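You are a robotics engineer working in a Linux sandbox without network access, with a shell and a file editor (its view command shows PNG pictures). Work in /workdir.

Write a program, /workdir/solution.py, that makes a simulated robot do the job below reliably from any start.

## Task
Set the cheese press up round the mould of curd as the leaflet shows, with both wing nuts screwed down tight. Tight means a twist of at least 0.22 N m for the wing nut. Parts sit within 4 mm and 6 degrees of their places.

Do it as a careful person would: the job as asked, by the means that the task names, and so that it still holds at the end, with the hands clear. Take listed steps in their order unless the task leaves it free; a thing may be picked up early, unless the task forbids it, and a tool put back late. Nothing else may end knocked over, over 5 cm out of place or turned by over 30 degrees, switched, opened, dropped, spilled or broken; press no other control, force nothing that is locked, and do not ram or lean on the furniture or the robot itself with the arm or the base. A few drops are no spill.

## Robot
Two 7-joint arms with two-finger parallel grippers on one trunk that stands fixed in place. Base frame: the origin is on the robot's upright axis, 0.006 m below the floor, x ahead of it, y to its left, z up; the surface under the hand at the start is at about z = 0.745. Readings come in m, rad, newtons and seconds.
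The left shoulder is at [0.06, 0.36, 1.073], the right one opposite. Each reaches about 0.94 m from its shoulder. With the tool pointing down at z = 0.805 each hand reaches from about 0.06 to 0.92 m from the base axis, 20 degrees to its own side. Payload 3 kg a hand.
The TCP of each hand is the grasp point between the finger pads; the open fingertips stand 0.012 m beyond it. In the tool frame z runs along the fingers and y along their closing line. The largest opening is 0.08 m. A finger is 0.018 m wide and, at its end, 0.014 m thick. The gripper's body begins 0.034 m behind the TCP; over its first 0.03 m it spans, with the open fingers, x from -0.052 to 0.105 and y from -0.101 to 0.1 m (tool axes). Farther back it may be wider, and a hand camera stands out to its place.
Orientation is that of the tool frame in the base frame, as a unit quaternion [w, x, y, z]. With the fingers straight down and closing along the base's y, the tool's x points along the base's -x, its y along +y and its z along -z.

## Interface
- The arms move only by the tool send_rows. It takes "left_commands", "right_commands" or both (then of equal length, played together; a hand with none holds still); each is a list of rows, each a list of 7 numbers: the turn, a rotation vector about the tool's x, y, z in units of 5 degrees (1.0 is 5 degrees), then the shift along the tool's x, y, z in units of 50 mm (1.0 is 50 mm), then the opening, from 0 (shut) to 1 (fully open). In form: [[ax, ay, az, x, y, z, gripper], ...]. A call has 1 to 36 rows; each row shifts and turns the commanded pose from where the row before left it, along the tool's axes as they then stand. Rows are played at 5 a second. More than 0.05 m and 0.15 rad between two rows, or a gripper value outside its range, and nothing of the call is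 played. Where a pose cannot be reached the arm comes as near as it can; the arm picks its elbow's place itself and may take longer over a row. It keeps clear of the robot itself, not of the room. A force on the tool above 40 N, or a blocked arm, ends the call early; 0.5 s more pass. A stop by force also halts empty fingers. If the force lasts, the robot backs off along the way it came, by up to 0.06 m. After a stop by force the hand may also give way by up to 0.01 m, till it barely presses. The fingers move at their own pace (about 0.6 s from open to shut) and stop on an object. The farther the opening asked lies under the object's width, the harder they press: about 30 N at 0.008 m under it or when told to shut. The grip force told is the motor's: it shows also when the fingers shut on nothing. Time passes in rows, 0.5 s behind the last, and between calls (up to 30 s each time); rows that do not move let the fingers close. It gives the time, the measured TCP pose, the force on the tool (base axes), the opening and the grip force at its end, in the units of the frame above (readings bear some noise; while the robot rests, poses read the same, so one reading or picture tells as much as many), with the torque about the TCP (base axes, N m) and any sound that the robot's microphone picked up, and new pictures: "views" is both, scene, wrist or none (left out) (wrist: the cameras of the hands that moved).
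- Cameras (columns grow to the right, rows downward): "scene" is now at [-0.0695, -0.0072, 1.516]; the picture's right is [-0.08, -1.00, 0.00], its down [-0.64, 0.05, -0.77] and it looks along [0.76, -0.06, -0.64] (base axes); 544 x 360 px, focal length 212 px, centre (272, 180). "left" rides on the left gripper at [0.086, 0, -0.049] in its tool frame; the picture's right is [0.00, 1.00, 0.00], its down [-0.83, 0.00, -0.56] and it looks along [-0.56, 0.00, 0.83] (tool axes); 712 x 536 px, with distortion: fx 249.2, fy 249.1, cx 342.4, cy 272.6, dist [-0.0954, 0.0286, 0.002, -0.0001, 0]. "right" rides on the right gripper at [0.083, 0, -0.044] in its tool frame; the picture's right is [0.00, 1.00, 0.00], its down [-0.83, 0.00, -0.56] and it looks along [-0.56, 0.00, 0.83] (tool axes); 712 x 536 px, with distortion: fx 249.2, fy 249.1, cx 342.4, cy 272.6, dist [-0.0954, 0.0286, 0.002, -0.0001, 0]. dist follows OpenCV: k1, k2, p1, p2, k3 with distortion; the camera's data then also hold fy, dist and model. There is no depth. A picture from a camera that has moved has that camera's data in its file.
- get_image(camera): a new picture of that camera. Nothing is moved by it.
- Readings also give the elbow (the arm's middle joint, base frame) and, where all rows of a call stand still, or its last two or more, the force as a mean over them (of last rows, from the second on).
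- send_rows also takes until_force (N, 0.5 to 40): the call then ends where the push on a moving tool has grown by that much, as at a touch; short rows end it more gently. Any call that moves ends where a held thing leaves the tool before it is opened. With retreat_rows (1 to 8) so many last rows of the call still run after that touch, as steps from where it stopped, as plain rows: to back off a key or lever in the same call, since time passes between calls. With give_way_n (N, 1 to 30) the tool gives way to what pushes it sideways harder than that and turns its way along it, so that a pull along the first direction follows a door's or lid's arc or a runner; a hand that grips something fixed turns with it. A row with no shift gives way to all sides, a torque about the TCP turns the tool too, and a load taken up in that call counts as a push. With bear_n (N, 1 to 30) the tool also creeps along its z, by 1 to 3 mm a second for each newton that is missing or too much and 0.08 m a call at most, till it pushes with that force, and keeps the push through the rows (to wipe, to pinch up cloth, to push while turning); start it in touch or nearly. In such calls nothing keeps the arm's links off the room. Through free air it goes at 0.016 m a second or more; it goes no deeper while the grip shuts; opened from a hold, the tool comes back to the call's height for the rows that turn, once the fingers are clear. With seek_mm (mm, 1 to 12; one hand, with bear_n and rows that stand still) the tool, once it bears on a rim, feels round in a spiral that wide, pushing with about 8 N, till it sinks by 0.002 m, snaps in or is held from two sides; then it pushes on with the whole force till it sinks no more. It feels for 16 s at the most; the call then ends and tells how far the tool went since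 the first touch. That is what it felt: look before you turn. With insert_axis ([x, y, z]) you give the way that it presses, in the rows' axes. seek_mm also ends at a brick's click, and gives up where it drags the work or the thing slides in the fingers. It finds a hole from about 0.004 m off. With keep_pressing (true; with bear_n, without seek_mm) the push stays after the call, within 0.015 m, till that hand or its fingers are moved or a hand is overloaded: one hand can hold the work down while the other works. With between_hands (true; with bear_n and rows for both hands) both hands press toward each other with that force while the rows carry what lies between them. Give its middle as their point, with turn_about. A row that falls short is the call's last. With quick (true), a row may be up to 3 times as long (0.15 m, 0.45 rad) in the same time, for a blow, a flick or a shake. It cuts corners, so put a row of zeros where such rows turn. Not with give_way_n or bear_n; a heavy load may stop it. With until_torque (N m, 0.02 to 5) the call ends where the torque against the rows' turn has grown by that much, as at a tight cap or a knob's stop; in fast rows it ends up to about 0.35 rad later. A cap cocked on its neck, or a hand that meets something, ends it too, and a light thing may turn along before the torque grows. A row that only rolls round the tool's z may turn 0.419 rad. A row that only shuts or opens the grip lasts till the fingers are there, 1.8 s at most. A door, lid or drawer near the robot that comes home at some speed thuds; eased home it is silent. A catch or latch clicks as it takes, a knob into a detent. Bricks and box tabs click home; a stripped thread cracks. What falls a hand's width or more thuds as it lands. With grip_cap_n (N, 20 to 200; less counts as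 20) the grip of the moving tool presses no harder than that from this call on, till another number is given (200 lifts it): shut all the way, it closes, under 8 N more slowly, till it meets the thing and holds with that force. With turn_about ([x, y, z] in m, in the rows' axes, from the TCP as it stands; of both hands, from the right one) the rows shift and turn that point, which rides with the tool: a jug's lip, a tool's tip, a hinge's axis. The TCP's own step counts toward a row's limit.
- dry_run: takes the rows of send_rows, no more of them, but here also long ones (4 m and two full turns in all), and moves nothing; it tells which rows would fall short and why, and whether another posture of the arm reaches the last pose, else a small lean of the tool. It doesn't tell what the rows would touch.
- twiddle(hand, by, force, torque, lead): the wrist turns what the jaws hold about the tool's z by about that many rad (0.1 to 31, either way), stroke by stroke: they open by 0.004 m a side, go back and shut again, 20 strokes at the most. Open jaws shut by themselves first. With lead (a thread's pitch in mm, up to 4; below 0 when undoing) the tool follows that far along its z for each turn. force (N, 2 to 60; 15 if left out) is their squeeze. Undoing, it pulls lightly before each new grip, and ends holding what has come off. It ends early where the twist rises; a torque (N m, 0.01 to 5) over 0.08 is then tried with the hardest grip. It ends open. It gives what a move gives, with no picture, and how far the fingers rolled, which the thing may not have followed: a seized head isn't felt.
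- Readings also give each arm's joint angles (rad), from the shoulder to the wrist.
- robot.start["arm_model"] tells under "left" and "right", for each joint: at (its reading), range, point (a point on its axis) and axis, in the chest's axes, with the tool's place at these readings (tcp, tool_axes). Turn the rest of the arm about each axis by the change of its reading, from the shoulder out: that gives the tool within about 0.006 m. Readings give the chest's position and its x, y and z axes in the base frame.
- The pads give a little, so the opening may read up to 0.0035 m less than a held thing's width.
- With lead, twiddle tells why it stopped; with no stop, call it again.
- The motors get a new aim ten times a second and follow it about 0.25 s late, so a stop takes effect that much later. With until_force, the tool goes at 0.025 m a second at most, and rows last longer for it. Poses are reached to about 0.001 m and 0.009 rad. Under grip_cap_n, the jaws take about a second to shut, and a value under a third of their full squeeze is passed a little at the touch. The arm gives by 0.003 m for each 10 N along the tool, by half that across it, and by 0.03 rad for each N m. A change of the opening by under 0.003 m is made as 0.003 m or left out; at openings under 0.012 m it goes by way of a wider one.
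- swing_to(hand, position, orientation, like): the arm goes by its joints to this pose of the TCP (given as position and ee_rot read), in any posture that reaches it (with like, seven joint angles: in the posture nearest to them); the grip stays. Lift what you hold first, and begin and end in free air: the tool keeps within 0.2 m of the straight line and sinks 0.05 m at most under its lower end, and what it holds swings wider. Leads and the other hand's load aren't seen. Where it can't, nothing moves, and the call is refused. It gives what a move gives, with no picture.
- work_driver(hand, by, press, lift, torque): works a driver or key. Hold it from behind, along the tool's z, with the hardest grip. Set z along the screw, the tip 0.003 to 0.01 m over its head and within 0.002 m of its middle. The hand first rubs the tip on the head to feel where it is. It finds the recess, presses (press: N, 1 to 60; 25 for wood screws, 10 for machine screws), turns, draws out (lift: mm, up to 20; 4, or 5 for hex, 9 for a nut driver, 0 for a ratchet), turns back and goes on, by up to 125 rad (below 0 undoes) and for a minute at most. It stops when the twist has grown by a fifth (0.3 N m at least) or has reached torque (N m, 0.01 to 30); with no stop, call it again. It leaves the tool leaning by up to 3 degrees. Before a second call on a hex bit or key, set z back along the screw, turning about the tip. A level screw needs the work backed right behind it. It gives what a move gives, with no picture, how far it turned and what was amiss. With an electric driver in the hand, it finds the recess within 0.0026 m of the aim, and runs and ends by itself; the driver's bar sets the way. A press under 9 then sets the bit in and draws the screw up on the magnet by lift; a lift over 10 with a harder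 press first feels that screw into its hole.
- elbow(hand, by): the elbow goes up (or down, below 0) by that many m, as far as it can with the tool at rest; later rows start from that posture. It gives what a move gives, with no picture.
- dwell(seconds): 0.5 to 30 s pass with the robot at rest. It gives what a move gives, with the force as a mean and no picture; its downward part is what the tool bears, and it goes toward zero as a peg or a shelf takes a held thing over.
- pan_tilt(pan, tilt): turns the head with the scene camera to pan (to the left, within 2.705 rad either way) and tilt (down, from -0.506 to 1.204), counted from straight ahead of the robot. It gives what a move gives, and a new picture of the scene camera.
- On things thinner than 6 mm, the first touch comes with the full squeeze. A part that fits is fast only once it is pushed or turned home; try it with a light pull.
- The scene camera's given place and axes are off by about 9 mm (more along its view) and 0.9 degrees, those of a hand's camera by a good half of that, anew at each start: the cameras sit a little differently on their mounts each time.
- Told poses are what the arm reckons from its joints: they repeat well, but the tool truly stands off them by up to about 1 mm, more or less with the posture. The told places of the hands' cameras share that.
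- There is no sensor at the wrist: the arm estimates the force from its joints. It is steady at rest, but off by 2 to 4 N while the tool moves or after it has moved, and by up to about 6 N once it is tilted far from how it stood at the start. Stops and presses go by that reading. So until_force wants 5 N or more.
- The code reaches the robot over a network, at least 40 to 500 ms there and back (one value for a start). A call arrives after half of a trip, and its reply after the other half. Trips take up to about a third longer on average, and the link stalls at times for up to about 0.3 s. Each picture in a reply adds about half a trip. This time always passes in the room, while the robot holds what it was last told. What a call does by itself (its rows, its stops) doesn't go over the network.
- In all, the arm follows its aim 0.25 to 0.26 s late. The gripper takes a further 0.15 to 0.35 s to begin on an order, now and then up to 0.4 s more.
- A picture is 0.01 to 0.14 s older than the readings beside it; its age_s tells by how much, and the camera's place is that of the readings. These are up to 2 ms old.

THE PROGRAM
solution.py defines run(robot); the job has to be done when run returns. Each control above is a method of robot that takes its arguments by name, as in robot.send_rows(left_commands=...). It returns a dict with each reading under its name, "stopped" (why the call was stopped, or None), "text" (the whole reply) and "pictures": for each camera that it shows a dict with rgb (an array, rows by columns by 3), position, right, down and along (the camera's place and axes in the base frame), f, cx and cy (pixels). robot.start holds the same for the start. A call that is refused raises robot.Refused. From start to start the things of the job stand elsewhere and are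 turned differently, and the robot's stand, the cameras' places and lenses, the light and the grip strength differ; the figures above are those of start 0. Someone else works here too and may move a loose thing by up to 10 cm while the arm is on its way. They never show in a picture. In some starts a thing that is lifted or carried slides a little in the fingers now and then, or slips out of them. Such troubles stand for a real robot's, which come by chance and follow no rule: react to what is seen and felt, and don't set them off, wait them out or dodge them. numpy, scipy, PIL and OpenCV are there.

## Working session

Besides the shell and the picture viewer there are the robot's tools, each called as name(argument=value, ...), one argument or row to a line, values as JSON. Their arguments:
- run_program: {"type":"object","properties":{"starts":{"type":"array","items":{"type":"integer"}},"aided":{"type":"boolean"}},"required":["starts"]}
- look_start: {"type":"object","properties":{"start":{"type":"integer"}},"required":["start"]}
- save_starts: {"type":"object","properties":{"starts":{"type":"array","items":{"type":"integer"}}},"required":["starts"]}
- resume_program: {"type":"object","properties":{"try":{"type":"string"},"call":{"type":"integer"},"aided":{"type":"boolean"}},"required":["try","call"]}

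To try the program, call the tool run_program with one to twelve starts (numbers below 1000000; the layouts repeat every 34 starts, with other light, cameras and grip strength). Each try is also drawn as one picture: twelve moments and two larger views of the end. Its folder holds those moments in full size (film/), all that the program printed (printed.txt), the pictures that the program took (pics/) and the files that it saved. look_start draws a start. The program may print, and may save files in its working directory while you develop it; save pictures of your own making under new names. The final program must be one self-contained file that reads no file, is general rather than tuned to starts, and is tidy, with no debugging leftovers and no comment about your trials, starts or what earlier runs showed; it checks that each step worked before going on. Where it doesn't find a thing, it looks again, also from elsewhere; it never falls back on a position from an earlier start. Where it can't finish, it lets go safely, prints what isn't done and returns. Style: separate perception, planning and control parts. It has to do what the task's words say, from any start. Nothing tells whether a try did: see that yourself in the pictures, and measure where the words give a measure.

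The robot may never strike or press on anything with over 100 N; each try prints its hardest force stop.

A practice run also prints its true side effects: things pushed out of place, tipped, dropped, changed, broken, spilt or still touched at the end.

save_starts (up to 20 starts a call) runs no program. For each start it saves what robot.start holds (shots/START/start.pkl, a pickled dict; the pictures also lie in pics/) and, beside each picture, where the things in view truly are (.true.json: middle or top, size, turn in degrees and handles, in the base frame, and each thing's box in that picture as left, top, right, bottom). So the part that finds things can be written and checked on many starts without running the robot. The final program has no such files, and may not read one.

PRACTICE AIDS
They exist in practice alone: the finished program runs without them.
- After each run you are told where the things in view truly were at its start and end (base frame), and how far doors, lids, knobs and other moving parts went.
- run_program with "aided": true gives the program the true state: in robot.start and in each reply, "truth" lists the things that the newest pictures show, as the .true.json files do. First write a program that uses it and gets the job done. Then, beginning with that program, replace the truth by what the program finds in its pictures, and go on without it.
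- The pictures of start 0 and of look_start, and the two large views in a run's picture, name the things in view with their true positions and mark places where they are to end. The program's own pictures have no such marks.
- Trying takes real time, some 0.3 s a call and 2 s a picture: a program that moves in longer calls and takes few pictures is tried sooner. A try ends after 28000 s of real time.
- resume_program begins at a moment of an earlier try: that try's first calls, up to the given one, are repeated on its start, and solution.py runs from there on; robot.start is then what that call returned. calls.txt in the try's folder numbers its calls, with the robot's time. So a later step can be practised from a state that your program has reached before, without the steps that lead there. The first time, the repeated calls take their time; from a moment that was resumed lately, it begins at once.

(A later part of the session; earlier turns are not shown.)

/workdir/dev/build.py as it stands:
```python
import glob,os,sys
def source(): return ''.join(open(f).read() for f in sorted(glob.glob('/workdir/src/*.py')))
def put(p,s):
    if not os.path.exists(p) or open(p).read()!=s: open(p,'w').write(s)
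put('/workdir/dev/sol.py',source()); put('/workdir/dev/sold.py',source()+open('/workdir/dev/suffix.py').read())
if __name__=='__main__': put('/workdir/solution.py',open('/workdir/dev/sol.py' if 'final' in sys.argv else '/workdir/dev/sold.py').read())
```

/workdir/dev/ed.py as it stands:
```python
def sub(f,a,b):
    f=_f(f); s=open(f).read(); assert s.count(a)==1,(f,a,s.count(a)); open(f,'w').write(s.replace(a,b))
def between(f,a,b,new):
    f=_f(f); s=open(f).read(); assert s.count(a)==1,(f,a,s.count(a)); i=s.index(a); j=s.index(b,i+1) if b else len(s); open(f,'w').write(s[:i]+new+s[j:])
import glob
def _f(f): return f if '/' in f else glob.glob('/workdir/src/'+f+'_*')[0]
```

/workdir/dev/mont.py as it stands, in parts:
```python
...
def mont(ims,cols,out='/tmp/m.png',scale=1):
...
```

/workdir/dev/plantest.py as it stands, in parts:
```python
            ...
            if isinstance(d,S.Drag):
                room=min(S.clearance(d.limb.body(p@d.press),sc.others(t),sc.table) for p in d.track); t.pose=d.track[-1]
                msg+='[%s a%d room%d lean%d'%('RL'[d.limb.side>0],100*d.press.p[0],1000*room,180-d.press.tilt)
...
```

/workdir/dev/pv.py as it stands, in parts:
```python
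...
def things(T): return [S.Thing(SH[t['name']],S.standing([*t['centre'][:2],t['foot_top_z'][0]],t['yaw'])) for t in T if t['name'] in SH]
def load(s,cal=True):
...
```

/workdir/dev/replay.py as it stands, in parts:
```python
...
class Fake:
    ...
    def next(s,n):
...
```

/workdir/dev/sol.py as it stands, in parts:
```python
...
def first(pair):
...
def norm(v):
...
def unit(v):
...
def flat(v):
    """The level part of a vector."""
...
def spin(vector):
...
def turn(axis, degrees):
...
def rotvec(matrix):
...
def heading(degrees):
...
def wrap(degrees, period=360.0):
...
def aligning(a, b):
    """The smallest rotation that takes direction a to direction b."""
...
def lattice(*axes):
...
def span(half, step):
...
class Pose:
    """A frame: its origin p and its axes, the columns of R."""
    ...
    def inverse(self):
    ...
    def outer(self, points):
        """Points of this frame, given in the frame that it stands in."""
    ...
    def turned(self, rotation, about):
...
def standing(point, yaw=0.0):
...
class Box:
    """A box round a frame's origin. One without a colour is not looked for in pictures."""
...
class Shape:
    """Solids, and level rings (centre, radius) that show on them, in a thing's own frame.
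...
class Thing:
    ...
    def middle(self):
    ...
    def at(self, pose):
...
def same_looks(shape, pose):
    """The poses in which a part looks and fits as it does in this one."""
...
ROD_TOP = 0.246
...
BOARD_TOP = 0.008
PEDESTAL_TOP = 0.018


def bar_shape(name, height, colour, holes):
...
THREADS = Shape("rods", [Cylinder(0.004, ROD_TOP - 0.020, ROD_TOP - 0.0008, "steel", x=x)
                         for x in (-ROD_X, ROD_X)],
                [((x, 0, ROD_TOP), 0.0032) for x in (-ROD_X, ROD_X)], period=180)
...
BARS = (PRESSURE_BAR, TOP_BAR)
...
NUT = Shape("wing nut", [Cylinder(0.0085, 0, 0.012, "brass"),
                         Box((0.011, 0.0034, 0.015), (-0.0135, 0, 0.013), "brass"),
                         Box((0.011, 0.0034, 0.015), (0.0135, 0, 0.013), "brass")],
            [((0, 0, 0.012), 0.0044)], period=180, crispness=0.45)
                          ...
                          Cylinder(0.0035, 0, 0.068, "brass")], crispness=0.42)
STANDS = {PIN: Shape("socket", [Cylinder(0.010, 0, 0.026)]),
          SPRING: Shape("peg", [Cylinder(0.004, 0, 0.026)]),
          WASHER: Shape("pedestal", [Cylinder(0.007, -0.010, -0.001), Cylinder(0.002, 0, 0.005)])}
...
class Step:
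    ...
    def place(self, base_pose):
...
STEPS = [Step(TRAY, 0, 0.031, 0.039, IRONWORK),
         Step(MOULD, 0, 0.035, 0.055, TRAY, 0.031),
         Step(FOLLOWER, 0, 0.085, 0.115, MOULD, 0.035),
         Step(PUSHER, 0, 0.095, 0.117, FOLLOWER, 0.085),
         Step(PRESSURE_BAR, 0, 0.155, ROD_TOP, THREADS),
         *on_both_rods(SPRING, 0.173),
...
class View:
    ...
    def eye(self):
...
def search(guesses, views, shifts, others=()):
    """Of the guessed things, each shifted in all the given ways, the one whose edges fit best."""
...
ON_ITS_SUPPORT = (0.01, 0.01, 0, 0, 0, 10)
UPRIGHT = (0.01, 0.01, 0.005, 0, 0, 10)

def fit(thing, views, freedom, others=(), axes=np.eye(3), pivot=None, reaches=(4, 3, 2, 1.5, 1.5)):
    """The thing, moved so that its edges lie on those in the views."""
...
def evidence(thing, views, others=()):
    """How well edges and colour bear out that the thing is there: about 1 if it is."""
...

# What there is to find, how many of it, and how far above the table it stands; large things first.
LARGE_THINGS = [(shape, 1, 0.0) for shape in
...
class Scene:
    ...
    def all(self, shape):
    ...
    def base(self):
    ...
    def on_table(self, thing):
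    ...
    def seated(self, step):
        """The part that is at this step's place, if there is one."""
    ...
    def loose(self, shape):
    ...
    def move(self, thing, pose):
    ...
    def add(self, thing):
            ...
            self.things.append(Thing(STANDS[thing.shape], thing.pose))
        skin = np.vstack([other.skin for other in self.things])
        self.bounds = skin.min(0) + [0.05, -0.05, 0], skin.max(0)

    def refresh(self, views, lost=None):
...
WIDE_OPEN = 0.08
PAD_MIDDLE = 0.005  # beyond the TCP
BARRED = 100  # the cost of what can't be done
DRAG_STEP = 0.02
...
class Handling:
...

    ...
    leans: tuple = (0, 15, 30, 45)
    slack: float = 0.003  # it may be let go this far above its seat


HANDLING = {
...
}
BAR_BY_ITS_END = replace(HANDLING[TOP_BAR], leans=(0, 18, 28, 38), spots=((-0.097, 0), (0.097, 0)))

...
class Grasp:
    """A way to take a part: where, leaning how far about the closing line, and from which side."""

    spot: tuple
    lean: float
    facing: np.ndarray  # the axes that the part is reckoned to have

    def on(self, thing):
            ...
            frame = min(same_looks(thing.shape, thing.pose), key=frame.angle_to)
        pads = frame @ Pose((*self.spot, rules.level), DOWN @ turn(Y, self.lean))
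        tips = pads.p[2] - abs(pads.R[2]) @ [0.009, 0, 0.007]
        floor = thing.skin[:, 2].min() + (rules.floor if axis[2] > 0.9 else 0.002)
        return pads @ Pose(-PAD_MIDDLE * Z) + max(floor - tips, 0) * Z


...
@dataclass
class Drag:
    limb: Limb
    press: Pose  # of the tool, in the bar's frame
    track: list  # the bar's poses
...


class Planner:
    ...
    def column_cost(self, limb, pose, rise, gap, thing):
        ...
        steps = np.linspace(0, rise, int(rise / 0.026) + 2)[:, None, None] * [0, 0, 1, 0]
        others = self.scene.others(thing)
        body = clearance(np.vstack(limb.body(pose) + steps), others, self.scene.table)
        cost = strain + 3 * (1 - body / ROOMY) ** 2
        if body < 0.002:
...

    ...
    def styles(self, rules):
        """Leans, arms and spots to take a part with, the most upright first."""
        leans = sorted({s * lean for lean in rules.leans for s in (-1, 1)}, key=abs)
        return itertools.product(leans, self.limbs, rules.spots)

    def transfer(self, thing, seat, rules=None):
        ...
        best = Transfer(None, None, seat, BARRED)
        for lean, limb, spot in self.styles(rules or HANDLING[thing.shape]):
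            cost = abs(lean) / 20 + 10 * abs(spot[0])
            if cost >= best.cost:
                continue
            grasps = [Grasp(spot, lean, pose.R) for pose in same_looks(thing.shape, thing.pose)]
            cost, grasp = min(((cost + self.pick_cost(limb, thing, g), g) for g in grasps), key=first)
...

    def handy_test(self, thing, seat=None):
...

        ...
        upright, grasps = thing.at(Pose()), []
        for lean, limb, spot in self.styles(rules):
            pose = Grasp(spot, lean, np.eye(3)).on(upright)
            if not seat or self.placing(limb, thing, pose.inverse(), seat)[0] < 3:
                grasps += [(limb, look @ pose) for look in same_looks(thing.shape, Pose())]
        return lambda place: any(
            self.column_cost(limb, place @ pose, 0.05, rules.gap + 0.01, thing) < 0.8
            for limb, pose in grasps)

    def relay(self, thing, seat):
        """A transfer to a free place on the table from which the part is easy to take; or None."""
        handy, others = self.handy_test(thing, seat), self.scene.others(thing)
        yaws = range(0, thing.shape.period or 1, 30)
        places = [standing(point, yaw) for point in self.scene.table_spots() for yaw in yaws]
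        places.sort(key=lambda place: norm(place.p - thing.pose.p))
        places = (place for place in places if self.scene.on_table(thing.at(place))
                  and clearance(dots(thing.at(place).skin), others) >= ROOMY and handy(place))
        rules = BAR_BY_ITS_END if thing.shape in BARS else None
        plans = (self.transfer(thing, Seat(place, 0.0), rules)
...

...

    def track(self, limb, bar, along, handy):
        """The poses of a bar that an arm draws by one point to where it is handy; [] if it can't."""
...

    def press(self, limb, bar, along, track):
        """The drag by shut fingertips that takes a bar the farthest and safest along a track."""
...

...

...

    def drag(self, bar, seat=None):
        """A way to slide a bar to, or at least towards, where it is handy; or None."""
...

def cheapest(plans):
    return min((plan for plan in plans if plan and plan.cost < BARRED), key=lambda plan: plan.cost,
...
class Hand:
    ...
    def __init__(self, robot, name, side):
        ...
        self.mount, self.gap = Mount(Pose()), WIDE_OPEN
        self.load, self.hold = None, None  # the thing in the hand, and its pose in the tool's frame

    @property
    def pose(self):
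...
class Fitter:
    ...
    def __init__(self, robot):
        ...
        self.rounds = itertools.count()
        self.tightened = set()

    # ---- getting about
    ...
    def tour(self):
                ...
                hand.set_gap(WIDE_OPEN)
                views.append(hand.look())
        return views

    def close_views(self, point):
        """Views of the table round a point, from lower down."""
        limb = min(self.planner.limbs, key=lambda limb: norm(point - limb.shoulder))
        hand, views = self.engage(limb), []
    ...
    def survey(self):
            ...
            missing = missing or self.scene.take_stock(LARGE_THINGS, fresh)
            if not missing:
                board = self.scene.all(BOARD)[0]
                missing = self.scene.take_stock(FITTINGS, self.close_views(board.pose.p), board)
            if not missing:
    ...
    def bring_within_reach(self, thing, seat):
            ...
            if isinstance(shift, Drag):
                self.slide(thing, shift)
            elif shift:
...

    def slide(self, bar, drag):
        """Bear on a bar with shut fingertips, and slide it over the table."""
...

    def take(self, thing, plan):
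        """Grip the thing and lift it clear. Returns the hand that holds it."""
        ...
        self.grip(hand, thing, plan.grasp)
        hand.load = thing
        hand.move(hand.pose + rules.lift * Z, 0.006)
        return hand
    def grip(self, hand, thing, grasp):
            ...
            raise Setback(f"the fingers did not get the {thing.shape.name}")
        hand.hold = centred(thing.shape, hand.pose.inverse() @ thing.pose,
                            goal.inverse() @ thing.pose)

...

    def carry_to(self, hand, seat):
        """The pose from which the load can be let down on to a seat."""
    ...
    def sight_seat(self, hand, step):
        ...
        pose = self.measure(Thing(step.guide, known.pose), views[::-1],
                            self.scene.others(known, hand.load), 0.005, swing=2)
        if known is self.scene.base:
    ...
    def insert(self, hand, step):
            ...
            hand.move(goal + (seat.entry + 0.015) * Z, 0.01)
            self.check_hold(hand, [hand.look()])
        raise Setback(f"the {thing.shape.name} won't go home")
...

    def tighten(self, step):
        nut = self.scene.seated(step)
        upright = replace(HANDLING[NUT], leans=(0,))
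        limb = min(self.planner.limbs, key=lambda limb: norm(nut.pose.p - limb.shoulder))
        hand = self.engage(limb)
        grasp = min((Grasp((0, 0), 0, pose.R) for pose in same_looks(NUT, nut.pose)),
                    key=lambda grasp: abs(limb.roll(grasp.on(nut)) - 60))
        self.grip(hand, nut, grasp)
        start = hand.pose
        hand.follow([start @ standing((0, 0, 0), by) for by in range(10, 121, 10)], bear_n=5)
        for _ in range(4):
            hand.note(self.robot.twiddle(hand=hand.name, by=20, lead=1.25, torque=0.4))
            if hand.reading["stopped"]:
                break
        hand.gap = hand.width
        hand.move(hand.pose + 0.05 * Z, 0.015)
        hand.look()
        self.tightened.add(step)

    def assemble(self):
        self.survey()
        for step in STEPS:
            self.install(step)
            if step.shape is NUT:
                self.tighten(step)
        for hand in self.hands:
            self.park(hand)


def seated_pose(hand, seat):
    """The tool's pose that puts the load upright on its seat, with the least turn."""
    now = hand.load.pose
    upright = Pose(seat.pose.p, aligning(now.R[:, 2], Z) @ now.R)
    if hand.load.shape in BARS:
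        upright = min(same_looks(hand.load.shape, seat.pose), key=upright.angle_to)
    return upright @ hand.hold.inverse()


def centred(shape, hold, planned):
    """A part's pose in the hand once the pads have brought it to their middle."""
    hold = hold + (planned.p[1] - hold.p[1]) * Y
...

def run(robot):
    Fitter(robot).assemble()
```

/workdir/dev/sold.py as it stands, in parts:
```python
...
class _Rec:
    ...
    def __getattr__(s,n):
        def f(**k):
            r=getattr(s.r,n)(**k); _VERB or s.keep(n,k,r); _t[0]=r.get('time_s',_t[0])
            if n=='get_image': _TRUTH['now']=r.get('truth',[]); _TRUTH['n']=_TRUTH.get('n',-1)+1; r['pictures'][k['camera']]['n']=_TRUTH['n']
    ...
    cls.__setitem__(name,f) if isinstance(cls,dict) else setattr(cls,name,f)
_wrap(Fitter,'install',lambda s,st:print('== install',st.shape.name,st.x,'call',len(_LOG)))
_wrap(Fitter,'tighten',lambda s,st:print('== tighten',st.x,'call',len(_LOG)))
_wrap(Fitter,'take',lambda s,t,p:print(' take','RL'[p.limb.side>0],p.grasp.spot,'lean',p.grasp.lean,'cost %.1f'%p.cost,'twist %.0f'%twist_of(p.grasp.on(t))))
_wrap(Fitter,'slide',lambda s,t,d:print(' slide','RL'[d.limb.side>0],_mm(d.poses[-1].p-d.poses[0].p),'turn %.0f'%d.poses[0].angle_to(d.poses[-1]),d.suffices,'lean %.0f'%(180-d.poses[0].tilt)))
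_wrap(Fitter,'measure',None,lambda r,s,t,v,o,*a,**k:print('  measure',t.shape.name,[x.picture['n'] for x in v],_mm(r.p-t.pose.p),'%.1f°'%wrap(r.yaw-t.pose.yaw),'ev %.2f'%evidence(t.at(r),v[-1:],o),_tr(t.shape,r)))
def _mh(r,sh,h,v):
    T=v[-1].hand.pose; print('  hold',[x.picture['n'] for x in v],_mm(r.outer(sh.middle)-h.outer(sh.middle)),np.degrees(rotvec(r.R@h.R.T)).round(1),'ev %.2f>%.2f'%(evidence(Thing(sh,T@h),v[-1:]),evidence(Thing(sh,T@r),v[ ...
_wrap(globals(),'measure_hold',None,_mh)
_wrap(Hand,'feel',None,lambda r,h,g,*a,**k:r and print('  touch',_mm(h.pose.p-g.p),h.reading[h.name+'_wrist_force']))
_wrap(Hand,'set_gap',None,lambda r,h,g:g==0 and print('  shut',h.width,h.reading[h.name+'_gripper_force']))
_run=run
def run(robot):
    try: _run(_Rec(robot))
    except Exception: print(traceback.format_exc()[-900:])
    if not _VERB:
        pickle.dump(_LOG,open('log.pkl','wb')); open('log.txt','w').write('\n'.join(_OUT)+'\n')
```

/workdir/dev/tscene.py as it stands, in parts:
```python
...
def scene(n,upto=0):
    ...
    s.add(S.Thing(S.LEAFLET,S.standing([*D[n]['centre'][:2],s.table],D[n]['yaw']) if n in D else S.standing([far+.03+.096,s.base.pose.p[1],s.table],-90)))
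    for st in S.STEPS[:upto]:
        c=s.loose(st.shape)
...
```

```bash
cd /workdir/dev && python - <<'E'
from ed import *
between('e',"            cost = BARRED + 3 - len(kept)","        best = differential",'''            cost, left = BARRED + 10 * (3 - len(kept)), len(track) + 1 - len(kept)
            if len(kept) > 2:
                cost = 3 * bool(left) + left + len(kept) / 10 + 4 * (1 - min(kept) / ROOMY) ** 2
            cost += lean / 200 - np.tanh(min(rooms[-1], 0) / ROOMY) + strain % BARRED / 10
            return Drag(limb, press, track[:len(kept) - 1], cost)

''')
E
python build.py; (timeout 570 python plantest.py 5 10 12 16 > /tmp/a.txt 2>&1 &  timeout 570 python plantest.py 18 19 22 27 > /tmp/b.txt 2>&1; wait); cat /tmp/a.txt /tmp/b.txt
python - <<'E'
from tscene import *; from top import top; from mont import mont
ims=[]
for n in (18,19,22,16):
    sc,P=scene(n,4); t=sc.all(S.PRESSURE_BAR)[0]; h=P.handy_test(t)
    tr=[P.track(L[1],t,a,h) for a in (0,.083)]; print(n,[len(x) for x in tr])
    ims.append(top(sc,[t.at(p) for p in tr[1]]))
mont(ims,2)
E
```

```text
5 [L a-8 room13 lean57 -1,10,5 9s][L a-8 room30 lean27 -2,12,0 4s]L0 c3.1 || R-10 c3.4
10 [L a-8 room27 lean49 -2,20,2 3s]L0 c3.1 || [R a7 room30 lean14 -2,-8,-13 5s]R0 c2.1
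12 [NODRAG]NONE || [R a0 room30 lean5 -3,2,0 3s]R0 c1.1
16 [L a-7 room8 lean41 -3,8,12 8s][L a-7 room30 lean19 -3,12,0 5s]L0 c2.6 || [R a0 room16 lean31 -2,10,0 11s][R a0 room21 lean48 0,4,0 15s][R a0 room13 lean57 0,2,0 13s][NODRAG]NONE
18 [NODRAG]NONE || [R a7 room25 lean16 -4,-12,-9 8s]R-10 c2.1
19 [NODRAG]NONE || R10 c0.7
22 [NODRAG]NONE || R0 c0.7
27 [L a-8 room14 lean46 -1,8,0 10s][L a-7 room29 lean27 -1,12,0 4s]L0 c2.6 || [R a8 room11 lean16 -3,-12,-10 5s]R-10 c2.3
18 [3, 0]
19 [0, 0]
22 [19, 0]
16 [0, 0]
```

View /tmp/m.png

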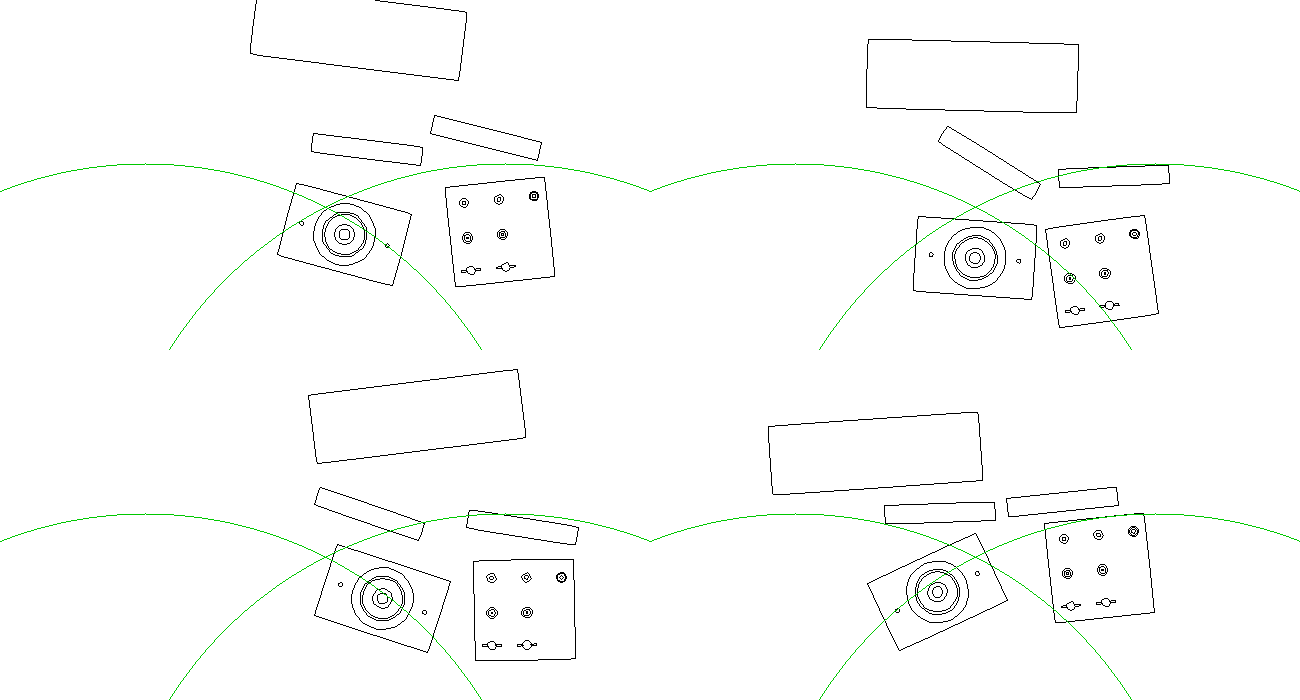

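```bash
cd /workdir/dev && python - <<'E'
from ed import *
between('e',"    def track(self, limb, bar, along, handy):","    def press(self",'''    def track(self, limb, bar, along, goal):
        """The poses of a bar that an arm draws by one point till it meets a goal; [] if it can't."""
        others = self.scene.others(bar)
        margin = min(0.005, clearance(dots(bar.skin), others) - 0.001)
        order, seen = itertools.count(), set()
        queue = [(0, next(order), [bar.pose])]
        while queue and len(seen) < 2500:
            spent, _, poses = heapq.heappop(queue)
            slid = bar.at(poses[-1])
            cell = (*np.round(slid.pose.p[:2] / [0.007, 0.016]), round(slid.pose.yaw / 6))
            if cell in seen or not self.scene.on_table(slid):
                continue
            room = clearance(dots(slid.skin), others)
            if room < margin:
                continue
            seen.add(cell)
            if len(poses) > 1 and goal(slid.pose):
                return poses
            point = slid.pose.outer(along * X)
            for pull in (DRAG_STEP * heading(way) for way in range(0, 360, 15)):
                homewards = slid.pose.R @ pull @ unit(flat(limb.shoulder - point)) / DRAG_STEP
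                if homewards > -0.5 and pull[0] * np.sign(along) > -0.4 * DRAG_STEP:
                    trailing = along * pull[1] / (along ** 2 + 0.08 ** 2)
                    pose = slid.pose.turned(spin(trailing * Z), point) + slid.pose.R @ pull
                    effort = 1 + 4 * abs(trailing) + 3 * max(-homewards, 0) + (room < 0.012)
                    heapq.heappush(queue, (spent + effort, next(order), poses + [pose]))
        return []

''')
between('e',"    def drag(self, bar, seat=None):","def cheapest",'''    def drag(self, bar, goal):
        """A way to slide a bar to, or at least towards, a pose that meets a goal; or None."""
        drags = []
        for limb, along in itertools.product(self.limbs, (-0.083, 0, 0.083)):
            if norm(flat(bar.pose.outer(along * X) - limb.shoulder)) < 0.94:
                track = self.track(limb, bar, along, goal)
                drags.append(track and self.press(limb, bar, along, track))
        return cheapest(drags)

    def shift(self, thing, seat):
        """The drag or the relay that brings an awkwardly placed part nearer to hand; or None."""
        if thing.shape not in BARS:
            return self.relay(thing, seat)
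        drag = self.drag(thing, self.handy_test(thing, seat))
        if drag and drag.cost < 2.5:
            return drag
        return (self.relay(thing, seat)
                or cheapest([drag, self.drag(thing, self.handy_test(thing))])
                or self.make_way(thing))

    def make_way(self, bar):
        """A drag that takes the other bar well away from this one; or None."""
        others = [thing for shape in BARS for thing in self.scene.loose(shape) if thing is not bar]
        return cheapest(self.drag(other, lambda pose: norm(pose.p - bar.pose.p) > 0.42)
                        for other in others if norm(other.pose.p - bar.pose.p) < 0.40)


''')
sub('e',"class Drag:\n","class Drag:\n    bar: Thing\n")
sub('e',"return Drag(limb, press,","return Drag(bar, limb, press,")
sub('f',"self.slide(thing, shift)","self.slide(shift)")
sub('d',"[0.05, -0.05, 0]","[0.05, -0.1, 0]")
sub('b',"STANDS = {",'FENCE = Shape("end of the known room", [Box((0.8, 0.2, 1.0), (0, -0.1, 0.5))])\nSTANDS = {')
sub('d',"""        skin = np.vstack([other.skin for other in self.things])
        self.bounds = skin.min(0) + [0.05, -0.1, 0], skin.max(0)
""",'''
    def stake_out(self):
        """Trust the table, and the room over it, only a little beyond the things that it bears."""
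        skin = np.vstack([thing.skin for thing in self.things])
        self.bounds = skin.min(0) + [0.05, -0.1, 0], skin.max(0)
        self.things.append(Thing(FENCE, Pose((0.8, skin[:, 1].min() - 0.24, self.table))))
''')
sub('f',"""            if not missing:
                return
""","""            if not missing:
                return self.scene.stake_out()
""")
sub('dev/../dev/tscene.py'.replace('dev/../','/workdir/'),"    for st in S.STEPS[:upto]:","    s.stake_out()\n    for st in S.STEPS[:upto]:")
sub('/workdir/dev/plantest.py',"sc.others(t),sc.table) for p in d.track); t.pose=d.track[-1]","sc.others(d.bar),sc.table) for p in d.track); d.bar.pose=d.track[-1]")
E
python build.py; (timeout 570 python plantest.py 5 10 12 16 0 14 20 > /tmp/a.txt 2>&1 &  timeout 570 python plantest.py 18 19 22 27 25 29 17 > /tmp/b.txt 2>&1; wait); cat /tmp/a.txt /tmp/b.txt
```

```text
5 [R a8 room20 lean42 -2,-1,-10 13s][relay R room25 lean28 -20,23,97 6s]L0 c2.5 || R-10 c3.4
10 [L a-8 room27 lean49 -2,20,2 5s]L0 c3.1 || [R a7 room28 lean22 -3,-7,-13 9s]R-10 c2.0
12 [R a0 room30 lean6 0,0,0 14s][NODRAG]NONE || [R a0 room30 lean5 -3,3,0 5s]R0 c1.3
16 [L a-7 room18 lean37 -4,17,11 5s]L0 c3.4 || [R a7 room20 lean14 0,-2,0 31s][R a0 room6 lean18 -6,-26,0 33s]R0 c0.9
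0 [L a-8 room10 lean38 -1,12,12 21s][L a-7 room30 lean11 -12,8,56 12s]R0 c3.2 || [R a7 room30 lean5 -1,-6,-6 8s]R-10 c2.1
14 [L a-8 room30 lean35 0,12,-4 10s]L0 c3.5 || [R a7 room17 lean12 -1,-21,-15 17s]R0 c1.0
20 [R a7 room17 lean35 -3,-9,-9 21s][relay R room14 lean-18 -12,29,107 7s]L10 c3.0 || R0 c0.3
18 [R a7 room18 lean14 0,0,0 19s][NODRAG]NONE || [R a7 room20 lean23 -5,-13,-7 9s]R0 c1.9
19 [R a0 room30 lean5 0,0,0 24s][R a8 room15 lean41 -2,-12,21 8s]R0 c3.3 || R10 c0.7
22 [R a8 room21 lean48 0,-2,5 27s][relay R room5 lean38 -9,18,254 8s]L0 c2.6 || R0 c0.7
27 [L a-8 room14 lean46 -1,8,0 15s][L a-7 room29 lean27 -1,12,0 6s]L0 c2.6 || [R a7 room20 lean19 -2,-13,-10 14s]R-10 c2.2
25 [R a8 room24 lean47 -1,-9,9 20s][relay R room30 lean18 -14,30,101 8s]L0 c2.5 || [R a7 room29 lean8 -3,-12,-4 8s]R0 c1.5
29 [L a-8 room25 lean45 -3,19,-7 6s]L0 c3.5 || [R a9 room18 lean28 -1,-5,-7 33s][R a0 room25 lean26 -6,-20,0 10s]R0 c1.8
17 [relay R room7 lean28 -11,25,105 7s]L10 c2.4 || R0 c1.1
```

```bash
cd /workdir/dev && python - <<'E'
from tscene import *; from top import top; from mont import mont
ims=[]
for n in (12,18):
    sc,P=scene(n,4); t=sc.all(S.PRESSURE_BAR)[0]; st=S.STEPS[4]; seat=S.Seat(st.place(sc.base.pose),st.entry-st.level)
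    d=P.make_way(t); d.bar.pose=d.track[-1]
    for h in (P.handy_test(t,seat),P.handy_test(t)):
        tr=[P.track(L[1],t,a,h) for a in (0,.083)]; print(n,[len(x) for x in tr])
        d=tr[1] and P.press(L[1],t,.083,tr[1]); print(d and d.cost)
        ims.append(top(sc,[t.at(p) for p in tr[1]],L[1].body(t.pose@d.press) if d else None))
mont(ims,2)
E
```

```text
12 [58, 0]
[]
12 [58, 0]
[]
18 [17, 0]
[]
18 [3, 0]
[]
```

View /tmp/m.png

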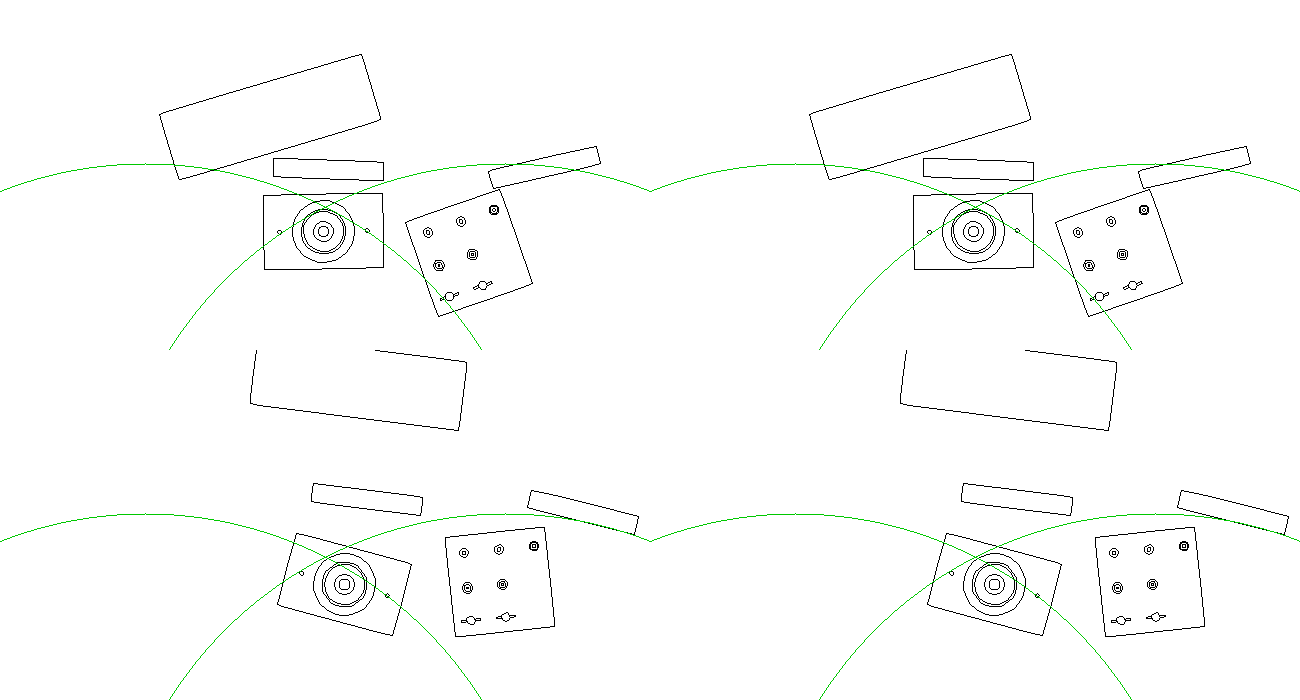

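```bash
cd /workdir/dev && python - <<'E'
from ed import *
sub('e',"""        return lambda place: any(
            self.column_cost(limb, place @ pose, 0.05, rules.gap + 0.01, thing) < 0.8
""","""        limit = 0.8 if seat else 1.6
        return lambda place: any(
            self.column_cost(limb, place @ pose, 0.05, rules.gap + 0.01, thing) < limit
""")
sub('e',"    slack: float = 0.003  # it may be let go this far above its seat\n","    slack: float = 0.003  # it may be let go this far above its seat\n    cants: tuple = (0,)\n")
sub('e',"spots=((-0.097, 0), (0.097, 0)))","cants=(0, 6),\n                         spots=((-0.097, 0), (0.097, 0)))")
sub('e',"""    lean: float
    facing: np.ndarray  # the axes that the part is reckoned to have
""","""    lean: float  # about the closing line
    cant: float  # of the closing line, which adds to the reach
    facing: np.ndarray  # the axes that the part is reckoned to have
""")
sub('e','"""A way to take a part: where, leaning how far about the closing line, and from which side."""','"""A way to take a part."""')
sub('e',"""        pads = frame @ Pose((*self.spot, rules.level), DOWN @ turn(Y, self.lean))
        tips = pads.p[2] - abs(pads.R[2]) @ [0.009, 0, 0.007]
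""","""        cant = turn(X, self.cant * np.sign(frame.R[0, 1]))
        pads = frame @ Pose((*self.spot, rules.level), cant @ DOWN @ turn(Y, self.lean))
        tips = pads.p[2] - abs(pads.R[2]) @ [0.009, rules.gap / 2 + 0.014, 0.007]
""")
sub('e','''        """Leans, arms and spots to take a part with, the most upright first."""
        leans = sorted({s * lean for lean in rules.leans for s in (-1, 1)}, key=abs)
        return itertools.product(leans, self.limbs, rules.spots)
''','''        """Arms and grasps to take a part with, the most upright first."""
        leans = sorted({s * lean for lean in rules.leans for s in (-1, 1)}, key=abs)
        for lean, cant, spot, limb in itertools.product(leans, rules.cants, rules.spots, self.limbs):
            yield limb, Grasp(spot, lean, cant, np.eye(3))
''')
sub('e',"""        for lean, limb, spot in self.styles(rules or HANDLING[thing.shape]):
            cost = abs(lean) / 20 + 10 * abs(spot[0])
""","""        for limb, style in self.styles(rules or HANDLING[thing.shape]):
            cost = abs(style.lean) / 20 + style.cant / 10 + 10 * abs(style.spot[0])
""")
sub('e',"[Grasp(spot, lean, pose.R) for pose in","[replace(style, facing=pose.R) for pose in")
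sub('e',"""        for lean, limb, spot in self.styles(rules):
            pose = Grasp(spot, lean, np.eye(3)).on(upright)
""","""        for limb, style in self.styles(rules):
            pose = style.on(upright)
""")
E
python build.py; (timeout 570 python plantest.py 12 22 > /tmp/a.txt 2>&1 &  timeout 570 python plantest.py 18 19 > /tmp/b.txt 2>&1; wait); cat /tmp/a.txt /tmp/b.txt
```

```text
12 [R a8 room6 lean41 0,-4,0 16s][relay R room18 lean28 -20,25,92 3s]L10 c2.2 || [R a0 room30 lean5 -3,3,0 6s]R0 c1.3
22 [R a8 room18 lean47 -1,-6,5 27s][relay R room13 lean28 -8,22,254 6s]L0 c2.6 || R0 c0.7
18 [relay R room24 lean28 -16,24,97 7s]L0 c2.5 || [R a7 room20 lean23 -5,-13,-7 10s]R0 c1.9
19 [R a0 room30 lean5 0,0,0 31s][R a8 room15 lean41 -2,-12,21 8s]R0 c3.3 || R10 c0.7
```

```bash
cd /workdir/dev && python - <<'E'
from ed import *
between('f',"    def slide(self, bar, drag):","    def take(self",'''    def slide(self, drag):
        """Bear on a bar with shut fingertips, and slide it over the table."""
        hand, bar = self.engage(drag.limb), drag.bar
        poses = [place @ drag.press for place in drag.track]
        hand.set_gap(0)
        self.approach(hand, bar, lambda bar: bar.pose @ drag.press + 0.025 * Z)
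        start = bar.pose @ drag.press
        if norm(start.p - poses[0].p) > 0.006:
            return
        if not hand.feel(start + -0.008 * Z, 6, 0.002) or hand.pose.p[2] > start.p[2] + 0.006:
            raise Setback(f"the fingers did not meet the {bar.shape.name}")
        offset = hand.pose.p - poses[0].p - 0.002 * Z
        stopped = hand.follow([pose + offset for leg in zip(poses[:1] + poses, poses)
                               for pose in hand.limb.between(*leg, 0.008, 3)])
        bar.pose = standing(flat((hand.pose @ drag.press.inverse()).p) + self.scene.table * Z,
                            drag.track[-1].yaw)
        hand.move(hand.pose + 0.025 * Z)
        if stopped:
            raise Setback(f"the {bar.shape.name} would not slide")
        bar.pose = self.measure(bar, [hand.look()], self.scene.others(bar), 0.014, ON_ITS_SUPPORT)

''')
sub('f',"""        others = self.scene.others(thing)
        for _ in range(3):
            side""","""        self.in_doubt, others = thing, self.scene.others(thing)
        for _ in range(3):
            side""")
sub('f',"""        hand.load = thing
        hand.move(""","""        hand.load, hand.watch = thing, HoldWatch(thing.shape, hand.hold, hand.look())
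        hand.hold = hand.watch.hold
        hand.move(""")
between('f',"        hand.hold = centred(thing.shape","    def carry_to",'''        hand.hold = centred(hand.pose.inverse() @ thing.pose,
                            replace(grasp, cant=0).on(thing).inverse() @ thing.pose, thing.shape)

    def check_hold(self, hand, view):
        """See how the load lies in the fingers."""
        hand.hold = hand.watch.update(view)
        hand.load.pose = hand.pose @ hand.hold
        view.load = hand.load.at(hand.load.pose)
        return view

''')
sub('f',"""            views.append(hand.look())
        self.check_hold(hand, views)
        for view in views:
            view.load = hand.load.at(view.hand.pose @ hand.hold)
        known = self.scene.base if step.guide is THREADS else self.scene.all(step.guide)[0]
""","""            views.append(self.check_hold(hand, hand.look()))
        known = (*self.scene.all(step.guide), self.scene.base)[0]
""")
sub('f',"self.scene.others(known, hand.load), 0.005, swing=2)","self.scene.others(known, hand.load), 0.005, ABOUT_LEVEL, swing=2)")
sub('c',"UPRIGHT = (","ABOUT_LEVEL = (0.01, 0.01, 0.0003, 0, 0, 10)\nUPRIGHT = (")
sub('f',"self.check_hold(hand, [hand.look()])","self.check_hold(hand, hand.look())")
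between('f',"    def tighten(self, step):","def seated_pose",'''    def tighten(self, step):
        nut = self.scene.seated(step)
        limb = min(self.planner.limbs, key=lambda limb: norm(nut.pose.p - limb.shoulder))
        hand = self.engage(limb)
        grasp = min((Grasp((0, 0), 0, 0, pose.R) for pose in same_looks(NUT, nut.pose)),
                    key=lambda grasp: abs(limb.roll(grasp.on(nut)) - 60))
        self.grip(hand, nut, grasp)
        start = hand.pose
        hand.follow([start @ standing((0, 0, 0), by) for by in range(10, 121, 10)], bear_n=5)
        for _ in range(4):
            hand.note(self.robot.twiddle(hand=hand.name, by=20, lead=1.25, torque=0.35))
            if hand.reading["stopped"]:
                break
        hand.gap = hand.width
        hand.move(hand.pose + 0.05 * Z, 0.015)
        hand.look()
        self.tightened.add(step)

    def recover(self):
        """After a setback: free the hands, and find the part and everything else anew."""
        thing = self.in_doubt
        for hand in self.hands:
            if hand.load:
                self.put_aside(hand)
            elif hand.pose.p[2] < self.scene.table + ROD_TOP + 0.05:
                hand.set_gap(max(hand.gap, HANDLING[thing.shape].gap))
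                hand.move(hand.pose + 0.03 * Z, 0.01)
        if not self.scene.refresh(self.close_views(flat(thing.pose.p) + self.scene.table * Z), thing):
            self.scene.refresh(self.tour(), thing)

    def put_aside(self, hand):
        for place in self.planner.free_places(hand.load):
            seat = Seat(place, 0.0)
            if self.planner.placing(hand.limb, hand.load, hand.hold, seat)[0] < 1:
                return self.set_down(hand, seat)
        raise Setback(f"there is nowhere to put the {hand.load.shape.name} down")

    def do(self, step):
        if not self.scene.seated(step):
            self.install(step)
        if step.shape is NUT and step not in self.tightened:
            self.tighten(step)

    def assemble(self):
        self.survey()
        for step in STEPS:
            for attempt in range(4):
                try:
                    if attempt:
                        self.recover()
                    self.do(step)
                    break
                except Setback as setback:
                    print("SETBACK", setback)
            else:
                return
        for hand in self.hands:
            self.park(hand)


''')
between('f',"def centred(shape, hold, planned):","def run(robot)",'''def centred(hold, planned, shape):
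    """A part's pose in the hand once the pads have brought it to their middle."""
    hold = hold.turned(aligning(hold.R @ planned.R[1], Y), PAD_MIDDLE * Z)
    return hold + (planned.p[1] - hold.p[1]) * Y


''')
sub('f',"centred(hold, planned, shape)","centred(hold, planned)")
sub('f',"@ thing.pose, thing.shape)","@ thing.pose)")
sub('f',"        self.tightened = set()\n","        self.tightened, self.in_doubt = set(), None\n")
sub('f',"# the thing in the hand, and its pose in the tool's frame\n","# the thing in the hand, and its pose in the tool's frame\n        self.watch = None\n")
sub('e',"""    def relay(self, thing, seat):
        \"\"\"A transfer to a free place on the table from which the part is easy to take; or None.\"\"\"
        handy, others = self.handy_test(thing, seat), self.scene.others(thing)
        yaws = range(0, thing.shape.period or 1, 30)
""","""    def free_places(self, thing):
        \"\"\"Poses in which the table has room for the thing, the nearest first.\"\"\"
        others, yaws = self.scene.others(thing), range(0, thing.shape.period or 1, 30)
""")
sub('e',"""        places = (place for place in places if self.scene.on_table(thing.at(place))
                  and clearance(dots(thing.at(place).skin), others) >= ROOMY and handy(place))
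""","""        return (place for place in places if self.scene.on_table(thing.at(place))
                and clearance(dots(thing.at(place).skin), others) >= ROOMY)

    def relay(self, thing, seat):
        \"\"\"A transfer to a free place on the table from which the part is easy to take; or None.\"\"\"
        places = filter(self.handy_test(thing, seat), self.free_places(thing))
""")
sub('d',"# What there is to find,",'''class HoldWatch:
    """Follows how a part lies between the pads, where it may slide and swivel."""

    def __init__(self, shape, hold, view):
        """The first view is taken while the part still stands, so that its height is known."""
        self.shape = shape
        self.hold = self.fitted(hold, view, (0.001, 0, 0, 0, 0, 0))[1]

    def fitted(self, hold, view, freedom):
        """(Evidence, hold) of the best fit near a hold."""
        tool = view.hand.pose
        seen = fit(Thing(self.shape, tool @ hold), [view], freedom, (), tool.R,
                   tool.outer(PAD_MIDDLE * Z))
        return evidence(seen, [view]), tool.inverse() @ seen.pose

    def update(self, view):
        """The hold as this view shows it."""
        tool = view.hand.pose
        held = Thing(self.shape, tool @ self.hold)
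        swivels = span(min(24, 1.5 / self.shape.extent), min(6, 0.1 / self.shape.extent))
        guesses = [held.at(tool @ self.hold.turned(turn(Y, by), PAD_MIDDLE * Z)) for by in swivels]
        shifts = lattice(span(0.012, 0.001), [0], span(0.012, 0.001)) @ tool.R.T
        starts = self.hold, tool.inverse() @ search(guesses, [view], shifts).pose
        sureness, hold = max((self.fitted(start, view, (0.002, 0, 0.002, 0, 4, 0)) for start in starts),
                             key=first)
        if sureness > 1.15 * evidence(held, [view]) + 0.05:
            self.hold = hold
        return self.hold


# What there is to find,''')
sub('e',"PAD_MIDDLE = 0.005  # beyond the TCP\n","")
sub('b',"PEDESTAL_TOP = 0.018\n","PEDESTAL_TOP = 0.018\nPAD_MIDDLE = 0.005  # beyond the TCP\n")
f='/workdir/dev/suffix.py'
between(f,"_wrap(Fitter,'install'","_wrap(Fitter,'take'",'''_STATES={};_RESUME=None;_BASECALL=0
_SH={s.name:s for s in [*globals().values(),*STANDS.values()] if isinstance(s,Shape)}
def _state(s): return dict(table=s.scene.table,bounds=s.scene.bounds,things=[(t.shape.name,t.pose.p,t.pose.R) for t in s.scene.things],hands=[(h.mount.error.p,h.mount.error.R,h.gap) for h in s.hands],tight=[STEPS.index(x) for x in s.tightened],readings=[{k:v for k,v in h.reading.items() if k.startswith(h.name)} for h in s.hands],start={k:s.robot.start[k] for k in ('chest position','chest axes','arm_model')})
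def _restore(s,d):
    s.scene.table,s.scene.bounds=d['table'],d['bounds']; s.scene.things=[Thing(_SH[n],Pose(p,R)) for n,p,R in d['things']]; s.tightened={STEPS[i] for i in d['tight']}
    for h,(p,R,g),r in zip(s.hands,d['hands'],d['readings']): h.mount.error=Pose(p,R); h.gap=g; h.reading=r
def _mark(what):
    def f(s,st):
        n=_TRUTH.get('calls',0)+_BASECALL; _STATES[n]=_state(s); print('==',what,st.shape.name,st.x,'call',n)
    return f
_wrap(Fitter,'install',_mark('install'))
_wrap(Fitter,'tighten',_mark('tighten'))
''')
between(f,"_wrap(Fitter,'slide'","_wrap(Fitter,'measure'","""_wrap(Fitter,'slide',lambda s,d:print(' slide',d.bar.shape.name,'RL'[d.limb.side>0],'at %.0f'%(1000*d.press.p[0]),_mm(d.track[-1].p-d.track[0].p),'turn %.0f'%wrap(d.track[-1].yaw-d.track[0].yaw),'cost %.1f'%d.cost,'lean %.0f'%(180-d.press.tilt)))
_wrap(Scene,'relocate',None,lambda r,s,t,*a:(t is a[-1] or norm(r[1].pose.p-t.pose.p)>.004) and print('  relocate',t.shape.name,'ev %.2f'%r[0],_mm(r[1].pose.p-t.pose.p),'%.0f° tilt %.0f'%(wrap(r[1].pose.yaw-t.pose.yaw,t.shape.period or 360),r[1].pose.tilt),_tr(t.shape,r[1].pose)))
""")
between(f,"def _mh(","_wrap(Hand,'feel'","""def _mh(w,h,v):
    T=v.hand.pose; r=w.hold; sh=w.shape; print('  hold',[v.picture['n']],_mm(r.outer(sh.middle)-h.outer(sh.middle)),'%.1f°'%np.degrees(rotvec(r.R@h.R.T))[1],'ev %.2f>%.2f'%(evidence(Thing(sh,T@h),[v]),evidence(Thing(sh,T@r),[v])),_tr(sh,T@r))
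_wrap(HoldWatch,'__init__',None,lambda r,w,sh,h,v:_mh(w,h,v))
_wrap(HoldWatch,'update',lambda w,v:setattr(w,'_h',w.hold),lambda r,w,v:_mh(w,w._h,v))
_VIEWS=[];_F=[]
_wrap(Fitter,'__init__',None,lambda r,s,*a:_F.append(s))
_wrap(Hand,'look',None,lambda v,h:_VIEWS.append(dict(hand=h.name,tool=(h.pose.p,h.pose.R),gap=h.width,load=h.load and (h.load.shape.name,h.hold.p,h.hold.R),things=[(t.shape.name,t.pose.p,t.pose.R) for t in _F[-1].scene.things])))
""")
sub(f,"r=getattr(s.r,n)(**k);","r=getattr(s.r,n)(**k); _TRUTH['calls']=_TRUTH.get('calls',0)+1;")
between(f,"_run=run",None,'''_run=run
def _resuming(d):
    def survey(s): _restore(s,d)
    Fitter.survey=survey
def run(robot):
    rec=_Rec(robot); t0=time.time()
    if _RESUME: d=pickle.loads(_RESUME); _resuming(d); rec.start={**rec.start,**d['start']}
    try: _run(rec)
    except Exception: print(traceback.format_exc()[-900:])
    print('real %.0f s, cpu %.0f s'%(time.time()-t0,time.process_time()))
    if not _VERB:
        pickle.dump(_LOG,open('log.pkl','wb')); open('log.txt','w').write('\\n'.join(_OUT)+'\\n')
        pickle.dump(dict(states=_STATES,views=_VIEWS,resume=_RESUME,mounts={h.name:(h.mount.error.p,h.mount.error.R) for h in _F[-1].hands}),open('states.pkl','wb'))
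''')
open('build.py','w').write('''import glob,os,sys,pickle
def source(): return ''.join(open(f).read() for f in sorted(glob.glob('/workdir/src/*.py')))
def put(p,s):
    if not os.path.exists(p) or open(p).read()!=s: open(p+str(os.getpid()),'w').write(s); os.rename(p+str(os.getpid()),p)
put('/workdir/dev/sol.py',source()); put('/workdir/dev/sold.py',source()+open('/workdir/dev/suffix.py').read())
if __name__=='__main__':
    s=open('/workdir/dev/sol.py' if 'final' in sys.argv else '/workdir/dev/sold.py').read()
    if 'resume' in sys.argv:
        n=int(sys.argv[3]); s+='_BASECALL=%d\\n_RESUME=%r\\n'%(n,pickle.dumps(pickle.load(open(f'/workdir/runs/{sys.argv[2]}/states.pkl','rb'))['states'][n]))
    put('/workdir/solution.py',s)
''')
E
python build.py && python -c "import sold"
```

```text
(no output)
```

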